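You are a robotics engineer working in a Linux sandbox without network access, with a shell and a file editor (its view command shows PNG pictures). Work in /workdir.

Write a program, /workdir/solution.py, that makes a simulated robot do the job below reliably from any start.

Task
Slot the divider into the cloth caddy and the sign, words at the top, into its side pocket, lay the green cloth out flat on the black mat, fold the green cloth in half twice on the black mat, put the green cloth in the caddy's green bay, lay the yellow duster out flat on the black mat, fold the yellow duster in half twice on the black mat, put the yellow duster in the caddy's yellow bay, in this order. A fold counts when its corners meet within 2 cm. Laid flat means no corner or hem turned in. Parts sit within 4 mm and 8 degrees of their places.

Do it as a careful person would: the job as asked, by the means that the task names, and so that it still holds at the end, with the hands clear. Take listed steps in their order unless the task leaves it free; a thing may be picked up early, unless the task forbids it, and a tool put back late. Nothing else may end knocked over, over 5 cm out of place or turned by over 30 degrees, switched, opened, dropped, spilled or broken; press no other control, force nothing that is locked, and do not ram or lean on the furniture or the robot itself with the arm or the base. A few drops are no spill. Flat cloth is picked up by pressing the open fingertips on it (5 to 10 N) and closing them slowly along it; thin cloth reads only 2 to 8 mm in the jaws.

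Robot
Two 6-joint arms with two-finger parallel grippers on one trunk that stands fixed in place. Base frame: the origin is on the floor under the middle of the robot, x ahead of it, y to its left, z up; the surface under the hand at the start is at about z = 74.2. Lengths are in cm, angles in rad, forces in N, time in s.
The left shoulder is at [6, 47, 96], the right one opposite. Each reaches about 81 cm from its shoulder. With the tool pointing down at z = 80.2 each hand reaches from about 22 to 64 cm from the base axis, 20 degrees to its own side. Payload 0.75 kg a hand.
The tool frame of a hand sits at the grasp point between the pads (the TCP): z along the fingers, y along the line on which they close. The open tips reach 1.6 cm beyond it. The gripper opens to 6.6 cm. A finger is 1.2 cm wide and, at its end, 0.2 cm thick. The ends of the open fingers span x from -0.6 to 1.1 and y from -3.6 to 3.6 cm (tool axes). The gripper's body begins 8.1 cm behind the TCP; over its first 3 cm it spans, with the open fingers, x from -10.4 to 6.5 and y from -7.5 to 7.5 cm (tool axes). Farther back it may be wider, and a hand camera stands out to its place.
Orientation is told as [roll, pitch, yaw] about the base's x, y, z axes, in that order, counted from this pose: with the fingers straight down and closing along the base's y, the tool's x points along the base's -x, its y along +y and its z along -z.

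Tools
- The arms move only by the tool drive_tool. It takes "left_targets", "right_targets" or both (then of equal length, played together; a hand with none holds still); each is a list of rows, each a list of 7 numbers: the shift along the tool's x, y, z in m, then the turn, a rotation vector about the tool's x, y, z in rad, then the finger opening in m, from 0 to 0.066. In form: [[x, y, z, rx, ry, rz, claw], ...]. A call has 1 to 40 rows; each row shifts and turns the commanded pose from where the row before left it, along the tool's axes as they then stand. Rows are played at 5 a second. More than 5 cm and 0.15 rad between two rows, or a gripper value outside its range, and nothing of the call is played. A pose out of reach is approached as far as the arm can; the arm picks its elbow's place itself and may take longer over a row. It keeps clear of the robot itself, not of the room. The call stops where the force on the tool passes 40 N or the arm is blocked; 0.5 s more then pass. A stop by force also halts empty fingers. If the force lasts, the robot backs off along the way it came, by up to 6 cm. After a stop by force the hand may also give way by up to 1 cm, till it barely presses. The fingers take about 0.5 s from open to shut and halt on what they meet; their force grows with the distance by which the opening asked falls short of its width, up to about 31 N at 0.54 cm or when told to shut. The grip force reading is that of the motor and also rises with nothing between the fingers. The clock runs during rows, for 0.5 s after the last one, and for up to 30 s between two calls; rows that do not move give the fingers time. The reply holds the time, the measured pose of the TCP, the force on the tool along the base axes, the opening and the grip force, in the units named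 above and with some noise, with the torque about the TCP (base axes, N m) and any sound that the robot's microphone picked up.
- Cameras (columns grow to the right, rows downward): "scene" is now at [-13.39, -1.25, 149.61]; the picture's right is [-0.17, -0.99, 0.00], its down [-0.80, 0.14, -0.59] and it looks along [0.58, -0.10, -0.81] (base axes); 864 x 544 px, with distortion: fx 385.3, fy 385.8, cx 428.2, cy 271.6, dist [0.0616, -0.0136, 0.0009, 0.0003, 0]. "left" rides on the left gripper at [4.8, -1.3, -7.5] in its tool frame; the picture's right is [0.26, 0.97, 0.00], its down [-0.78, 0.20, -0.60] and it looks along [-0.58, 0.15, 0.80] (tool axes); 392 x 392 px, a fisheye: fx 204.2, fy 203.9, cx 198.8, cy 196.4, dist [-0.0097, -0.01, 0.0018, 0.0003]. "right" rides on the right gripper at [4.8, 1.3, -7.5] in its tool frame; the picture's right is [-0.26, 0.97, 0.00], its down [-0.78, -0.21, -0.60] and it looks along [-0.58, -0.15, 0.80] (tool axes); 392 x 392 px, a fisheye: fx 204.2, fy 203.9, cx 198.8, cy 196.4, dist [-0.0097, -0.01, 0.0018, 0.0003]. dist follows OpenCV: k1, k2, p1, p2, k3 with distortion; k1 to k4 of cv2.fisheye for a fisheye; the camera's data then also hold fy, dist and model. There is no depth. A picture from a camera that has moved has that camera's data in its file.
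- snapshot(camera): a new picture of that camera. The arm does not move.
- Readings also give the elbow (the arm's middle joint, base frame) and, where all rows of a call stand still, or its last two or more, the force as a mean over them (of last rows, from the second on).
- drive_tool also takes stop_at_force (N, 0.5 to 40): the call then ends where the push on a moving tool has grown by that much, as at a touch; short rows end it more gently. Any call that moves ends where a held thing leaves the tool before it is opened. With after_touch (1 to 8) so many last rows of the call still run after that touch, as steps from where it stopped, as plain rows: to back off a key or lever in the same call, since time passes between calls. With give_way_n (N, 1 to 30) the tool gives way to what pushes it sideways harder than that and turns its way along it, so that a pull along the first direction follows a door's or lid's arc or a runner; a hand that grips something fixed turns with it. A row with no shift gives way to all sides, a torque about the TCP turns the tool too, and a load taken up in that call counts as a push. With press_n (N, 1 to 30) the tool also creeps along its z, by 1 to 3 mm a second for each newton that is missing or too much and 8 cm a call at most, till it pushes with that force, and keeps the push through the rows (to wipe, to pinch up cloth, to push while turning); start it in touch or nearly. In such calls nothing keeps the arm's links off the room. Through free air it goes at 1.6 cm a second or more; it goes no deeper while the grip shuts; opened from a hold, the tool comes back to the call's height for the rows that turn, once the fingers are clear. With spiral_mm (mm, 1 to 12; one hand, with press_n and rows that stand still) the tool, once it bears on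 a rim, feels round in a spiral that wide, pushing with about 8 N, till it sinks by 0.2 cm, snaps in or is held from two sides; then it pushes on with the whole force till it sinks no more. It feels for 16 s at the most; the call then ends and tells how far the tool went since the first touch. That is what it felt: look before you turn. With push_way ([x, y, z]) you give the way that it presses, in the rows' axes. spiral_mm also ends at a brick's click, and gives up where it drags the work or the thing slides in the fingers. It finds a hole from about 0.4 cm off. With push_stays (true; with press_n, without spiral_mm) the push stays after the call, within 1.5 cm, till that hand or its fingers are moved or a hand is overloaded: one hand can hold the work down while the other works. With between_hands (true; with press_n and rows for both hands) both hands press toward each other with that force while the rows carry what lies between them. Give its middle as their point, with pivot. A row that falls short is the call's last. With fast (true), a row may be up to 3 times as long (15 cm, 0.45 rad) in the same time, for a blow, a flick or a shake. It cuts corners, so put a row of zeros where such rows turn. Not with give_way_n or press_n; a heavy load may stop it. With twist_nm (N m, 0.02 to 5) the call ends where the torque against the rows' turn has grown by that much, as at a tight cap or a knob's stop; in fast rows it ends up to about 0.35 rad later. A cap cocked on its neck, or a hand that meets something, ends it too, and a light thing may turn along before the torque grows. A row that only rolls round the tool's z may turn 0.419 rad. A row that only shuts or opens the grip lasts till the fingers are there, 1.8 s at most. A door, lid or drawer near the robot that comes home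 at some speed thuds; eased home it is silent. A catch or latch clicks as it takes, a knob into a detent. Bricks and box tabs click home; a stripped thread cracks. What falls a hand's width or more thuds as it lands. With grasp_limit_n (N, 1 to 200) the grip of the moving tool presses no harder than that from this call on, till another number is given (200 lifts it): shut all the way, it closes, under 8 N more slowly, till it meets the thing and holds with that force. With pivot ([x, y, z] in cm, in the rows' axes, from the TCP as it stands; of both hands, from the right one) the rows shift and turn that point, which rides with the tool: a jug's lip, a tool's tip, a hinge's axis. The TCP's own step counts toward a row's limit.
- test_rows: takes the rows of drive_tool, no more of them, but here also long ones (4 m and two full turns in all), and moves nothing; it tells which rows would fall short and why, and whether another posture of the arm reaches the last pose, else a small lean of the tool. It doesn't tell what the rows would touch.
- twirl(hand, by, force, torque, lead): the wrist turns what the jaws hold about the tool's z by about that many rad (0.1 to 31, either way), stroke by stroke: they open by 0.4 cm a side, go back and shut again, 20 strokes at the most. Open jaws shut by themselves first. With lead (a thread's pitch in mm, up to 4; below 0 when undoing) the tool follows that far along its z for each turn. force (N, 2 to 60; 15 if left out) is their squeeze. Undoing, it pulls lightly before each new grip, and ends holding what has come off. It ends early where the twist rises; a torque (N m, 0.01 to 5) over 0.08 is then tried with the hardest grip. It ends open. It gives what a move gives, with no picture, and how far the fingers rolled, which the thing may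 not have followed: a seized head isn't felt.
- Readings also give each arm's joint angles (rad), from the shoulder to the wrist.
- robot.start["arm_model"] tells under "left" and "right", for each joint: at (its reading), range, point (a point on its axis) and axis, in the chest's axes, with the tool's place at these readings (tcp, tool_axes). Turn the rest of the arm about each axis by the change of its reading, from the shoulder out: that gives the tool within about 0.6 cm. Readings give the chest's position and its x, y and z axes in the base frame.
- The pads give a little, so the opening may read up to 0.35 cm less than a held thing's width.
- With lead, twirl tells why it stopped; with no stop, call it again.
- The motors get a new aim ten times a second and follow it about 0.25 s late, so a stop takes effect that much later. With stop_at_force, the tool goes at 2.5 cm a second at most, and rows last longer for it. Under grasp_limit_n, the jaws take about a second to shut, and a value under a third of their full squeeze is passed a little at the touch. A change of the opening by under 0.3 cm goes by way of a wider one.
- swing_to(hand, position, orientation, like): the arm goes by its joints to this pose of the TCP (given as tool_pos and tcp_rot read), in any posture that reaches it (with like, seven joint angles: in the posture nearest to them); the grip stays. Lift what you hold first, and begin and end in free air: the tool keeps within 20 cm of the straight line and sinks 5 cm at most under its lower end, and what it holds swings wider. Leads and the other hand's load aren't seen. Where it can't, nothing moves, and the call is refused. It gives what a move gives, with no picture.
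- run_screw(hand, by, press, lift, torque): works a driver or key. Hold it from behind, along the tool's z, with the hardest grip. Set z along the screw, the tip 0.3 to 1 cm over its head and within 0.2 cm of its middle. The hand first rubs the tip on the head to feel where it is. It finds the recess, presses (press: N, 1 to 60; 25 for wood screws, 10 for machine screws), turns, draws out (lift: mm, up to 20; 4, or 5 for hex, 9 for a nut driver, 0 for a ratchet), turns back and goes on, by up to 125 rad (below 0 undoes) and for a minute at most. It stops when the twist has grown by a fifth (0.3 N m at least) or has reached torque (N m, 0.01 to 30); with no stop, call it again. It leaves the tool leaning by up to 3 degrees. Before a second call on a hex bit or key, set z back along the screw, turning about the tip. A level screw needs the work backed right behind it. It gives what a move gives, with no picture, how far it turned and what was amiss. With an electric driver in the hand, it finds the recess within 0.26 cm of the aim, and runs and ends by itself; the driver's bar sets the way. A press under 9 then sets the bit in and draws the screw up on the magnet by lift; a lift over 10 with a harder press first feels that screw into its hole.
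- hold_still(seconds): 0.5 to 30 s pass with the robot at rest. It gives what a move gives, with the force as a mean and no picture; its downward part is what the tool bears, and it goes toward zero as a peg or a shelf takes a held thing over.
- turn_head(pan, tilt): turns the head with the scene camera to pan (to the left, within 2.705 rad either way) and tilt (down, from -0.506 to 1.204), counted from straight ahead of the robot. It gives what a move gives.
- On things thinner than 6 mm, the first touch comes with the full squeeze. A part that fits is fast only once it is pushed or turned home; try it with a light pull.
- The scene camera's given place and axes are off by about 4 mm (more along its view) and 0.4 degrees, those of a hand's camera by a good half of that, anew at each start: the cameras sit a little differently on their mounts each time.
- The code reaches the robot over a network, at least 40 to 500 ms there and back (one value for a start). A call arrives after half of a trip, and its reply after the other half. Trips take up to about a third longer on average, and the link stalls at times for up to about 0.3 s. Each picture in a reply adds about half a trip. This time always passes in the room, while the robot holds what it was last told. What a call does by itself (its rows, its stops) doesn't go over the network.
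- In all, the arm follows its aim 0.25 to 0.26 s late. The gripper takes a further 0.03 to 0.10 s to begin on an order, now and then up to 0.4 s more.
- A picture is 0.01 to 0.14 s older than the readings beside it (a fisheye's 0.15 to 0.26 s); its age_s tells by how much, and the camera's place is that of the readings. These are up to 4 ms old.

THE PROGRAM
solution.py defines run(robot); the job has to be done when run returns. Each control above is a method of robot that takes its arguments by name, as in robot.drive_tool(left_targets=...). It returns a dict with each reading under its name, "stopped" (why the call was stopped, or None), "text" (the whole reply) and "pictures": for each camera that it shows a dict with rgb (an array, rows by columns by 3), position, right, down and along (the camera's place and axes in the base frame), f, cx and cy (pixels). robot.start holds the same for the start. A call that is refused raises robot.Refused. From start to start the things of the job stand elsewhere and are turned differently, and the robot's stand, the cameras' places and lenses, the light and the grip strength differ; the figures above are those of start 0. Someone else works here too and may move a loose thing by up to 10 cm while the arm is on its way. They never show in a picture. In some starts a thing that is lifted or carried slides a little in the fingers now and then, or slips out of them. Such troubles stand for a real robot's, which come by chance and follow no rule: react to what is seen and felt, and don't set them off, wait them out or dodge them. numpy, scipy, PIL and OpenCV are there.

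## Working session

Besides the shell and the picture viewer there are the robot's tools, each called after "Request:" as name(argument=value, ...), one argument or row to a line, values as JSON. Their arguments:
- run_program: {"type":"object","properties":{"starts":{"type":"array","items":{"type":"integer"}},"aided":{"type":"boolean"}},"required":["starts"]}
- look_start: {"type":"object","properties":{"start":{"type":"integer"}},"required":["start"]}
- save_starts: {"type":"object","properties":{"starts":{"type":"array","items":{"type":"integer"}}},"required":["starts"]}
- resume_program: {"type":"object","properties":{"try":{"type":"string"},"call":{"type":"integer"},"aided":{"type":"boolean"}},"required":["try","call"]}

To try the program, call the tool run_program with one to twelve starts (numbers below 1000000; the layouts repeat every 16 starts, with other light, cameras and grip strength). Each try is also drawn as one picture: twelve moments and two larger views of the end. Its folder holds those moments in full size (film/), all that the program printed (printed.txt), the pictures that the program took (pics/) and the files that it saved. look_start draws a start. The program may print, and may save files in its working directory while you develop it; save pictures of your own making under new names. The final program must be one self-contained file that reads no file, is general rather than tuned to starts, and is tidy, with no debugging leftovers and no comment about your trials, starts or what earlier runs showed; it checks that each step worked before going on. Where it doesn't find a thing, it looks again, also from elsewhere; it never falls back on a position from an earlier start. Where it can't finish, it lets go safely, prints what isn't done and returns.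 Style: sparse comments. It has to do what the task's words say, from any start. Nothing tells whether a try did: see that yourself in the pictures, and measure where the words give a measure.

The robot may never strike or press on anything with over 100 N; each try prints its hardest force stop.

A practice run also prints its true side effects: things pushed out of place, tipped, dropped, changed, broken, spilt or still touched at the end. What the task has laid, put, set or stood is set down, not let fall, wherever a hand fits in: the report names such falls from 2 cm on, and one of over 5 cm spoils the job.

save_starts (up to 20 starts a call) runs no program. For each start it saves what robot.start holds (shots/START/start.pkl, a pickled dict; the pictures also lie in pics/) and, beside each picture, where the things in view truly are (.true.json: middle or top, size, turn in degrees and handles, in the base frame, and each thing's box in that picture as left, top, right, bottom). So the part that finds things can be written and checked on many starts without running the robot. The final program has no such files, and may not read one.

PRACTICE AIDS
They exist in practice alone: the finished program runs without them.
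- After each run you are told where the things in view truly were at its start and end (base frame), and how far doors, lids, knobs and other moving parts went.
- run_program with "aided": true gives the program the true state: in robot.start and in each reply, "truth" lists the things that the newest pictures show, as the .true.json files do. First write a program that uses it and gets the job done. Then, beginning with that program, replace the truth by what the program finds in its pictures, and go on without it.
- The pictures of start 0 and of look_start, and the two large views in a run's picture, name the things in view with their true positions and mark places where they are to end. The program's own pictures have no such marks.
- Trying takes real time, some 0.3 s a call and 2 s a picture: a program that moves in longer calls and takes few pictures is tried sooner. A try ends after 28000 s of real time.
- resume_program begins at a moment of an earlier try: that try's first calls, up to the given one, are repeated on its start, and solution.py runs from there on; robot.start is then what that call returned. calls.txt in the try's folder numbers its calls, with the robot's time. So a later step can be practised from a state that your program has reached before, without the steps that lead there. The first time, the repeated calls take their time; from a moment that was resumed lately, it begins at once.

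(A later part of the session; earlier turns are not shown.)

Request:
run_program(
  starts=[86,87,88,89,90,91,92,93,94,96,97,99],
  aided=true,
)

```text
start 86: the program ran to its end; ended at 1207 s after 564 calls; force stops 0; side effects: none; picture: runs/086_start86/film.png
truly, at the start (base frame, cm): red divider middle [54.7, -0.6, 76.7], turned -116.0 degrees; white sign middle [42.1, -18.2, 77.7], turned -108.0 degrees; green cloth middle [37.4, 25.9, 76.9], its own corners [[43.6, 32.6, 74.4], [35.0, 28.3, 74.3], [30.1, 21.3, 74.7], [41.3, 35.4, 78.7]], 20% lying open; black mat top [47.7, -6.5, 74.2], turned -90.0 degrees; caddy's green bay top [38.4, -36.0, 74.4], turned -90.0 degrees; yellow duster middle [56.7, 24.0, 75.5], its own corners [[58.2, 31.0, 74.1], [60.7, 19.9, 74.1], [59.5, 19.0, 77.2], [52.8, 35.1, 74.2]], 31% lying open; caddy's yellow bay top [57.6, -36.0, 74.4], turned -90.0 degrees; cloth caddy middle [48.0, -37.0, 76.0], turned -90.0 degrees
truly, at the end (base frame, cm): red divider middle [48.1, -36.1, 76.9], turned -90.0 degrees; white sign middle [48.1, -46.3, 77.9], turned -180.0 degrees; green cloth middle [43.8, -5.8, 74.5], its own corners [[56.6, -20.8, 74.7], [58.2, 7.0, 74.8], [31.0, 9.2, 74.5], [29.4, -18.1, 74.5]], 100% lying open; black mat top [47.7, -6.5, 74.2], turned -90.0 degrees; caddy's green bay top [38.4, -36.0, 74.4], turned -90.0 degrees; yellow duster middle [56.7, 24.0, 75.5], its own corners [[58.2, 31.0, 74.1], [60.7, 19.9, 74.1], [59.5, 19.0, 77.2], [52.8, 35.1, 74.2]], 31% lying open; caddy's yellow bay top [57.6, -36.0, 74.4], turned -90.0 degrees; cloth caddy middle [48.0, -37.0, 76.0], turned -90.0 degrees
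CRASH

start 87: the program ran to its end; ended at 1197 s after 617 calls; force stops 1, the hardest at 40 N; side effects: wipes yellow is still touched; picture: runs/086_start87/film.png
truly, at the start (base frame, cm): red divider middle [51.0, -12.0, 76.7], turned -112.0 degrees; white sign middle [42.6, -7.8, 77.7], turned -126.0 degrees; green cloth middle [38.3, 17.8, 77.0], its own corners [[44.5, 24.8, 74.5], [35.6, 20.0, 74.3], [31.2, 13.0, 74.5], [42.3, 27.3, 79.6]], 20% lying open; black mat top [47.7, -6.5, 74.2], turned -90.0 degrees; caddy's green bay top [38.4, -36.0, 74.4], turned -90.0 degrees; yellow duster middle [56.7, 24.0, 75.5], its own corners [[58.2, 31.0, 74.1], [60.7, 20.0, 74.1], [59.5, 19.0, 77.2], [52.7, 35.1, 74.2]], 31% lying open; caddy's yellow bay top [57.6, -36.0, 74.4], turned -90.0 degrees; cloth caddy middle [48.0, -37.0, 76.0], turned -90.0 degrees
truly, at the end (base frame, cm): red divider middle [48.1, -36.1, 76.9], turned -90.0 degrees; white sign middle [48.1, -46.2, 77.9], turned 180.0 degrees; green cloth middle [37.1, 35.7, 75.5], its own corners [[50.9, 41.1, 74.3], [39.6, 36.6, 74.3], [21.5, 31.8, 73.4], [39.5, 47.2, 74.4]], 42% lying open; black mat top [47.7, -6.5, 74.2], turned -90.0 degrees; caddy's green bay top [38.4, -36.0, 74.4], turned -90.0 degrees; yellow duster middle [37.8, 18.2, 75.4], its own corners [[33.4, 23.0, 75.4], [37.9, 23.2, 74.1], [32.7, 5.3, 74.3], [33.4, 7.2, 74.9]], 32% lying open; caddy's yellow bay top [57.6, -36.0, 74.4], turned -90.0 degrees; cloth caddy middle [48.0, -37.0, 76.0], turned -90.0 degrees
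CRASH

start 88: the program ran to its end; ended at 1202 s after 619 calls; force stops 0; side effects: none; picture: runs/086_start88/film.png
truly, at the start (base frame, cm): red divider middle [52.8, -5.1, 76.7], turned -94.0 degrees; white sign middle [48.5, 0.2, 77.7], turned -69.0 degrees; green cloth middle [34.3, 30.0, 76.9], its own corners [[40.6, 36.7, 74.5], [31.8, 32.2, 74.3], [26.2, 25.2, 74.9], [38.2, 39.3, 77.9]], 20% lying open; black mat top [47.7, -1.5, 74.2], turned -90.0 degrees; caddy's green bay top [38.4, -31.0, 74.4], turned -90.0 degrees; yellow duster middle [63.1, 30.5, 75.7], its own corners [[66.1, 37.8, 74.1], [66.4, 25.7, 74.1], [62.4, 30.7, 77.0], [60.3, 42.1, 74.3]], 31% lying open; caddy's yellow bay top [57.6, -31.0, 74.4], turned -90.0 degrees
truly, at the end (base frame, cm): red divider middle [48.1, -30.9, 76.9], turned -90.0 degrees; white sign middle [48.2, -41.3, 77.9], turned 180.0 degrees; green cloth middle [37.6, -31.5, 75.7], its own corners [[33.3, -22.8, 74.7], [32.8, -24.4, 75.8], [30.8, -25.4, 76.2], [31.5, -24.4, 74.7]], 28% lying open; black mat top [47.7, -1.5, 74.2], turned -90.0 degrees; caddy's green bay top [38.5, -31.0, 74.4], turned -90.0 degrees; yellow duster middle [63.1, 30.5, 75.7], its own corners [[66.1, 37.8, 74.1], [66.4, 25.7, 74.1], [62.4, 30.7, 77.0], [60.3, 42.1, 74.3]], 31% lying open; caddy's yellow bay top [57.7, -31.0, 74.4], turned -90.0 degrees; cloth caddy middle [48.1, -32.0, 76.0], turned -90.0 degrees
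CRASH

start 89: the program ran to its end; ended at 1206 s after 641 calls; force stops 0; side effects: none; picture: runs/086_start89/film.png
truly, at the start (base frame, cm): red divider middle [57.9, -12.5, 76.7], turned -65.0 degrees; white sign middle [49.6, -6.8, 77.7], turned -86.0 degrees; green cloth middle [34.9, 25.7, 76.9], its own corners [[38.7, 34.0, 74.7], [31.5, 27.7, 74.3], [29.7, 17.9, 74.3], [35.9, 35.7, 77.7]], 19% lying open; black mat top [47.7, -6.5, 74.2], turned -90.0 degrees; caddy's green bay top [38.4, -36.0, 74.4], turned -90.0 degrees; yellow duster middle [56.7, 24.0, 75.5], its own corners [[58.2, 31.0, 74.1], [60.7, 19.9, 74.1], [59.5, 19.0, 77.2], [52.8, 35.1, 74.2]], 31% lying open; caddy's yellow bay top [57.6, -36.0, 74.4], turned -90.0 degrees; cloth caddy middle [48.0, -37.0, 76.0], turned -90.0 degrees
truly, at the end (base frame, cm): red divider middle [48.1, -36.4, 76.9], turned -89.0 degrees; white sign middle [48.3, -46.7, 77.9], turned -179.0 degrees; green cloth middle [32.4, 39.1, 76.2], its own corners [[32.4, 45.5, 74.3], [26.3, 38.1, 74.7], [30.7, 33.3, 78.3], [29.5, 48.8, 75.4]], 24% lying open; black mat top [47.7, -6.5, 74.2], turned -90.0 degrees; caddy's green bay top [38.4, -36.6, 74.4], turned -89.0 degrees; yellow duster middle [58.6, -36.4, 75.0], its own corners [[50.9, -31.0, 74.9], [54.2, -28.1, 76.0], [52.6, -29.3, 75.4], [50.8, -33.2, 74.5]], 29% lying open; caddy's yellow bay top [57.6, -36.2, 74.4], turned -89.0 degrees; cloth caddy middle [48.0, -37.4, 76.0], turned -89.0 degrees
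CRASH

start 90: the program ran to its end; ended at 1189 s after 642 calls; force stops 0; side effects: none; picture: runs/086_start90/film.png
truly, at the start (base frame, cm): red divider middle [53.1, -14.4, 76.7], turned -117.0 degrees; white sign middle [37.4, -13.2, 77.7], turned -107.0 degrees; green cloth middle [35.9, 27.9, 77.1], its own corners [[40.4, 35.6, 74.7], [33.0, 29.7, 74.3], [29.6, 21.7, 74.5], [40.9, 36.5, 77.8]], 19% lying open; black mat top [47.7, -6.5, 74.2], turned -90.0 degrees; caddy's green bay top [38.4, -36.0, 74.4], turned -90.0 degrees; yellow duster middle [56.7, 24.0, 75.5], its own corners [[58.2, 31.0, 74.1], [60.7, 19.9, 74.1], [59.5, 19.0, 77.2], [52.8, 35.1, 74.2]], 31% lying open; caddy's yellow bay top [57.6, -36.0, 74.4], turned -90.0 degrees; cloth caddy middle [48.0, -37.0, 76.0], turned -90.0 degrees
truly, at the end (base frame, cm): red divider middle [48.1, -35.9, 76.9], turned -90.0 degrees; white sign middle [48.1, -46.4, 77.9], turned 180.0 degrees; green cloth middle [43.7, -4.2, 74.5], its own corners [[30.7, -18.3, 75.4], [57.7, -17.4, 74.5], [56.8, 10.4, 74.5], [29.5, 8.7, 74.8]], 99% lying open; black mat top [47.7, -6.5, 74.2], turned -90.0 degrees; caddy's green bay top [38.4, -36.0, 74.4], turned -90.0 degrees; yellow duster middle [56.8, 24.1, 75.5], its own corners [[58.2, 31.0, 74.1], [60.7, 19.9, 74.1], [59.6, 19.1, 77.2], [52.7, 35.1, 74.2]], 31% lying open; caddy's yellow bay top [57.6, -36.0, 74.4], turned -90.0 degrees; cloth caddy middle [48.0, -37.0, 76.0], turned -90.0 degrees
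CRASH

start 91: the program ran to its end; ended at 1217 s after 671 calls; force stops 0; side effects: none; picture: runs/086_start91/film.png
truly, at the start (base frame, cm): red divider middle [44.3, -0.7, 76.7], turned -91.0 degrees; white sign middle [54.5, -16.9, 77.7], turned -75.0 degrees; green cloth middle [37.9, 28.5, 77.0], its own corners [[42.5, 36.0, 74.4], [34.8, 30.4, 74.3], [31.6, 21.8, 74.3], [40.4, 38.1, 77.6]], 18% lying open; black mat top [47.7, -6.5, 74.2], turned -90.0 degrees; caddy's green bay top [38.4, -36.0, 74.4], turned -90.0 degrees; yellow duster middle [56.7, 24.0, 75.5], its own corners [[58.2, 31.0, 74.1], [60.7, 19.9, 74.1], [59.5, 19.0, 77.2], [52.8, 35.1, 74.2]], 31% lying open; caddy's yellow bay top [57.6, -36.0, 74.4], turned -90.0 degrees
truly, at the end (base frame, cm): red divider middle [48.1, -36.0, 76.9], turned -90.0 degrees; white sign middle [48.1, -46.3, 77.9], turned 180.0 degrees; green cloth middle [37.8, 39.0, 76.5], its own corners [[42.9, 45.9, 74.3], [34.7, 41.2, 74.3], [29.9, 30.7, 75.1], [41.3, 48.3, 76.8]], 21% lying open; black mat top [47.7, -6.5, 74.2], turned -90.0 degrees; caddy's green bay top [38.4, -36.0, 74.4], turned -90.0 degrees; yellow duster middle [41.9, -5.4, 74.6], its own corners [[57.6, 5.9, 74.3], [50.2, -20.0, 74.5], [32.7, -16.0, 74.3], [30.9, 7.0, 75.5]], 81% lying open; caddy's yellow bay top [57.6, -36.0, 74.4], turned -90.0 degrees; cloth caddy middle [48.0, -37.0, 76.0], turned -90.0 degrees
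CRASH

start 92: the program ran to its end; ended at 180 s after 115 calls; force stops 0; side effects: none; picture: runs/086_start92/film.png
truly, at the start (base frame, cm): red divider middle [54.9, -1.1, 76.7], turned -95.0 degrees; white sign middle [53.3, -18.8, 77.7], turned -119.0 degrees; green cloth middle [38.3, 17.8, 76.9], its own corners [[44.6, 23.9, 74.6], [36.1, 20.5, 74.3], [30.8, 12.3, 74.5], [44.4, 26.4, 77.9]], 19% lying open; black mat top [47.7, -6.5, 74.2], turned -90.0 degrees; caddy's green bay top [38.4, -36.0, 74.4], turned -90.0 degrees; yellow duster middle [56.7, 24.0, 75.5], its own corners [[58.2, 31.0, 74.1], [60.7, 19.9, 74.1], [59.5, 19.0, 77.2], [52.8, 35.1, 74.2]], 31% lying open; caddy's yellow bay top [57.6, -36.0, 74.4], turned -90.0 degrees; cloth caddy middle [48.0, -37.0, 76.0], turned -90.0 degrees
truly, at the end (base frame, cm): red divider middle [48.3, -37.0, 76.9], turned -89.0 degrees; white sign middle [47.9, -52.0, 76.0], turned -168.0 degrees; green cloth middle [38.3, 17.8, 76.9], its own corners [[44.6, 23.9, 74.6], [36.1, 20.5, 74.3], [30.8, 12.3, 74.5], [44.4, 26.4, 77.9]], 19% lying open; black mat top [47.7, -6.5, 74.2], turned -90.0 degrees; caddy's green bay top [38.7, -37.3, 74.4], turned -89.0 degrees; yellow duster middle [56.7, 24.0, 75.5], its own corners [[58.2, 31.0, 74.1], [60.7, 19.9, 74.1], [59.5, 19.0, 77.2], [52.8, 35.1, 74.2]], 31% lying open; caddy's yellow bay top [57.9, -36.8, 74.4], turned -89.0 degrees; cloth caddy middle [48.3, -38.1, 76.0], turned -89.0 degrees
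CRASH

start 93: the program ran to its end; ended at 1155 s after 541 calls; force stops 0; side effects: none; picture: runs/086_start93/film.png
truly, at the start (base frame, cm): red divider middle [47.3, 8.9, 76.7], turned -74.0 degrees; white sign middle [39.6, -7.7, 77.7], turned -89.0 degrees; green cloth middle [35.7, 35.8, 76.9], its own corners [[39.2, 44.4, 74.5], [32.0, 37.4, 74.3], [30.4, 28.5, 74.3], [37.3, 45.8, 78.0]], 19% lying open; black mat top [47.7, 3.5, 74.2], turned -90.0 degrees; caddy's green bay top [38.4, -26.0, 74.4], turned -90.0 degrees; yellow duster middle [62.2, 33.1, 75.6], its own corners [[64.2, 41.1, 74.1], [66.0, 28.6, 74.1], [61.8, 31.9, 77.7], [58.2, 44.5, 74.1]], 33% lying open; caddy's yellow bay top [57.6, -26.0, 74.4], turned -90.0 degrees; cloth caddy middle [48.0, -27.0, 76.0], turned -90.0 degrees
truly, at the end (base frame, cm): red divider middle [48.0, -26.0, 76.9], turned -90.0 degrees; white sign middle [48.1, -36.3, 77.9], turned -180.0 degrees; green cloth middle [36.0, 44.1, 76.3], its own corners [[36.7, 52.6, 74.3], [31.0, 44.6, 74.3], [31.4, 35.4, 74.6], [35.7, 54.1, 75.2]], 23% lying open; black mat top [47.7, 3.5, 74.2], turned -90.0 degrees; caddy's green bay top [38.4, -26.0, 74.4], turned -90.0 degrees; yellow duster middle [41.7, 0.5, 74.4], its own corners [[54.5, -14.0, 74.9], [53.1, 10.0, 74.9], [29.1, 14.9, 74.8], [28.0, -11.1, 75.6]], 94% lying open; cloth caddy middle [48.0, -27.0, 76.0], turned -90.0 degrees
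CRASH

start 94: the program ran to its end; ended at 1203 s after 591 calls; force stops 0; side effects: wipes green is still touched; picture: runs/086_start94/film.png
truly, at the start (base frame, cm): red divider middle [54.3, -2.1, 76.7], turned -76.0 degrees; white sign middle [47.5, -6.7, 77.7], turned -93.0 degrees; green cloth middle [37.2, 26.4, 76.9], its own corners [[41.3, 34.3, 74.6], [34.1, 28.4, 74.3], [31.5, 18.8, 74.3], [39.6, 36.3, 78.5]], 18% lying open; black mat top [47.7, -6.5, 74.2], turned -90.0 degrees; caddy's green bay top [38.4, -36.0, 74.4], turned -90.0 degrees; yellow duster middle [56.7, 24.0, 75.5], its own corners [[58.2, 31.0, 74.1], [60.7, 19.9, 74.1], [59.5, 19.0, 77.2], [52.8, 35.1, 74.2]], 31% lying open; caddy's yellow bay top [57.6, -36.0, 74.4], turned -90.0 degrees; cloth caddy middle [48.0, -37.0, 76.0], turned -90.0 degrees
truly, at the end (base frame, cm): red divider middle [48.0, -35.9, 76.9], turned -90.0 degrees; white sign middle [48.1, -46.3, 77.9], turned 180.0 degrees; green cloth middle [46.7, -3.6, 74.7], its own corners [[32.7, -16.6, 74.7], [36.1, 11.0, 74.7], [57.4, 7.5, 74.9], [57.4, -14.9, 75.3]], 81% lying open; black mat top [47.7, -6.5, 74.2], turned -90.0 degrees; caddy's green bay top [38.4, -36.0, 74.4], turned -90.0 degrees; yellow duster middle [56.5, 24.1, 75.5], its own corners [[58.5, 31.0, 74.1], [60.5, 19.7, 74.1], [59.0, 18.9, 77.2], [53.0, 35.4, 74.2]], 31% lying open; caddy's yellow bay top [57.6, -36.0, 74.4], turned -90.0 degrees; cloth caddy middle [48.0, -37.0, 76.0], turned -90.0 degrees
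CRASH

start 96: the program ran to its end; ended at 1209 s after 684 calls; force stops 0; side effects: wipes green is still touched; picture: runs/086_start96/film.png
truly, at the start (base frame, cm): red divider middle [49.1, -4.4, 76.7], turned -99.0 degrees; white sign middle [39.9, -11.1, 77.7], turned -113.0 degrees; green cloth middle [36.3, 24.5, 76.8], its own corners [[39.5, 33.0, 74.5], [32.6, 26.1, 74.3], [31.8, 15.7, 74.4], [36.8, 34.6, 78.0]], 19% lying open; black mat top [47.7, -6.5, 74.2], turned -90.0 degrees; caddy's green bay top [38.4, -36.0, 74.4], turned -90.0 degrees; yellow duster middle [56.7, 24.0, 75.5], its own corners [[58.2, 31.0, 74.1], [60.7, 19.9, 74.1], [59.5, 19.0, 77.2], [52.8, 35.1, 74.2]], 31% lying open; caddy's yellow bay top [57.6, -36.0, 74.4], turned -90.0 degrees; cloth caddy middle [48.0, -37.0, 76.0], turned -90.0 degrees
truly, at the end (base frame, cm): red divider middle [48.1, -35.9, 76.9], turned -90.0 degrees; white sign middle [48.1, -46.3, 77.9], turned -180.0 degrees; green cloth middle [48.3, -7.5, 75.1], its own corners [[35.3, -5.2, 74.5], [53.0, 11.5, 76.9], [38.2, -9.6, 75.0], [51.2, -25.2, 76.9]], 46% lying open; black mat top [47.7, -6.5, 74.2], turned -90.0 degrees; caddy's green bay top [38.4, -36.0, 74.4], turned -90.0 degrees; yellow duster middle [56.7, 24.0, 75.5], its own corners [[58.2, 31.0, 74.1], [60.7, 19.9, 74.1], [59.4, 18.8, 77.3], [52.8, 35.1, 74.2]], 31% lying open; caddy's yellow bay top [57.6, -36.0, 74.4], turned -90.0 degrees; cloth caddy middle [48.0, -37.0, 76.0], turned -90.0 degrees
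CRASH

start 97: the program ran to its end; ended at 1190 s after 635 calls; force stops 0; side effects: none; picture: runs/086_start97/film.png
truly, at the start (base frame, cm): red divider middle [52.1, -8.3, 76.7], turned -116.0 degrees; white sign middle [42.7, -10.6, 77.7], turned -76.0 degrees; green cloth middle [37.1, 18.4, 77.0], its own corners [[42.8, 25.4, 74.6], [33.9, 20.5, 74.3], [29.9, 11.3, 74.8], [40.1, 28.1, 79.7]], 20% lying open; black mat top [47.7, -6.5, 74.2], turned -90.0 degrees; caddy's green bay top [38.4, -36.0, 74.4], turned -90.0 degrees; yellow duster middle [56.7, 24.0, 75.5], its own corners [[58.2, 31.0, 74.1], [60.7, 19.9, 74.1], [59.5, 19.0, 77.2], [52.8, 35.1, 74.2]], 31% lying open; caddy's yellow bay top [57.6, -36.0, 74.4], turned -90.0 degrees; cloth caddy middle [48.0, -37.0, 76.0], turned -90.0 degrees
truly, at the end (base frame, cm): red divider middle [48.1, -36.0, 76.9], turned -90.0 degrees; white sign middle [48.1, -46.3, 77.9], turned -180.0 degrees; green cloth middle [36.0, 36.6, 76.5], its own corners [[44.5, 38.3, 74.3], [34.4, 39.9, 74.3], [24.4, 33.1, 75.0], [44.1, 43.3, 76.9]], 21% lying open; black mat top [47.7, -6.5, 74.2], turned -90.0 degrees; caddy's green bay top [38.4, -36.0, 74.4], turned -90.0 degrees; yellow duster middle [41.4, -5.3, 74.5], its own corners [[55.6, -18.5, 74.3], [51.2, 7.8, 75.2], [30.3, 8.7, 75.5], [29.5, -16.3, 74.5]], 85% lying open; caddy's yellow bay top [57.6, -36.0, 74.4], turned -90.0 degrees; cloth caddy middle [48.0, -37.0, 76.0], turned -90.0 degrees
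CRASH

start 99: the program ran to its end; ended at 1177 s after 563 calls; force stops 0; side effects: none; picture: runs/086_start99/film.png
truly, at the start (base frame, cm): red divider middle [53.5, 7.5, 76.7], turned -82.0 degrees; white sign middle [49.8, -9.1, 77.7], turned -130.0 degrees; green cloth middle [37.9, 29.4, 76.9], its own corners [[43.7, 36.2, 74.7], [35.7, 32.0, 74.3], [30.5, 24.0, 74.4], [44.0, 36.7, 76.0]], 19% lying open; black mat top [47.7, 3.5, 74.2], turned -90.0 degrees; caddy's green bay top [38.4, -26.0, 74.4], turned -90.0 degrees; yellow duster middle [56.7, 34.0, 75.5], its own corners [[58.2, 41.0, 74.1], [60.7, 29.9, 74.1], [59.5, 29.0, 77.2], [52.8, 45.1, 74.2]], 31% lying open; caddy's yellow bay top [57.6, -26.0, 74.4], turned -90.0 degrees; cloth caddy middle [48.0, -27.0, 76.0], turned -90.0 degrees
truly, at the end (base frame, cm): red divider middle [48.0, -25.9, 76.9], turned -90.0 degrees; white sign middle [47.9, -36.3, 77.9], turned 180.0 degrees; green cloth middle [41.5, 44.0, 76.4], its own corners [[49.6, 48.3, 74.4], [40.8, 47.3, 74.3], [29.5, 42.2, 74.9], [50.1, 47.7, 74.4]], 24% lying open; black mat top [47.7, 3.5, 74.2], turned -90.0 degrees; caddy's green bay top [38.3, -26.0, 74.4], turned -90.0 degrees; yellow duster middle [38.1, 26.4, 75.1], its own corners [[32.2, 32.1, 74.1], [34.0, 32.3, 74.5], [28.4, 26.4, 74.1], [37.5, 34.6, 74.4]], 28% lying open; caddy's yellow bay top [57.5, -26.0, 74.4], turned -90.0 degrees; cloth caddy middle [47.9, -27.0, 76.0], turned -90.0 degrees
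CRASH
```

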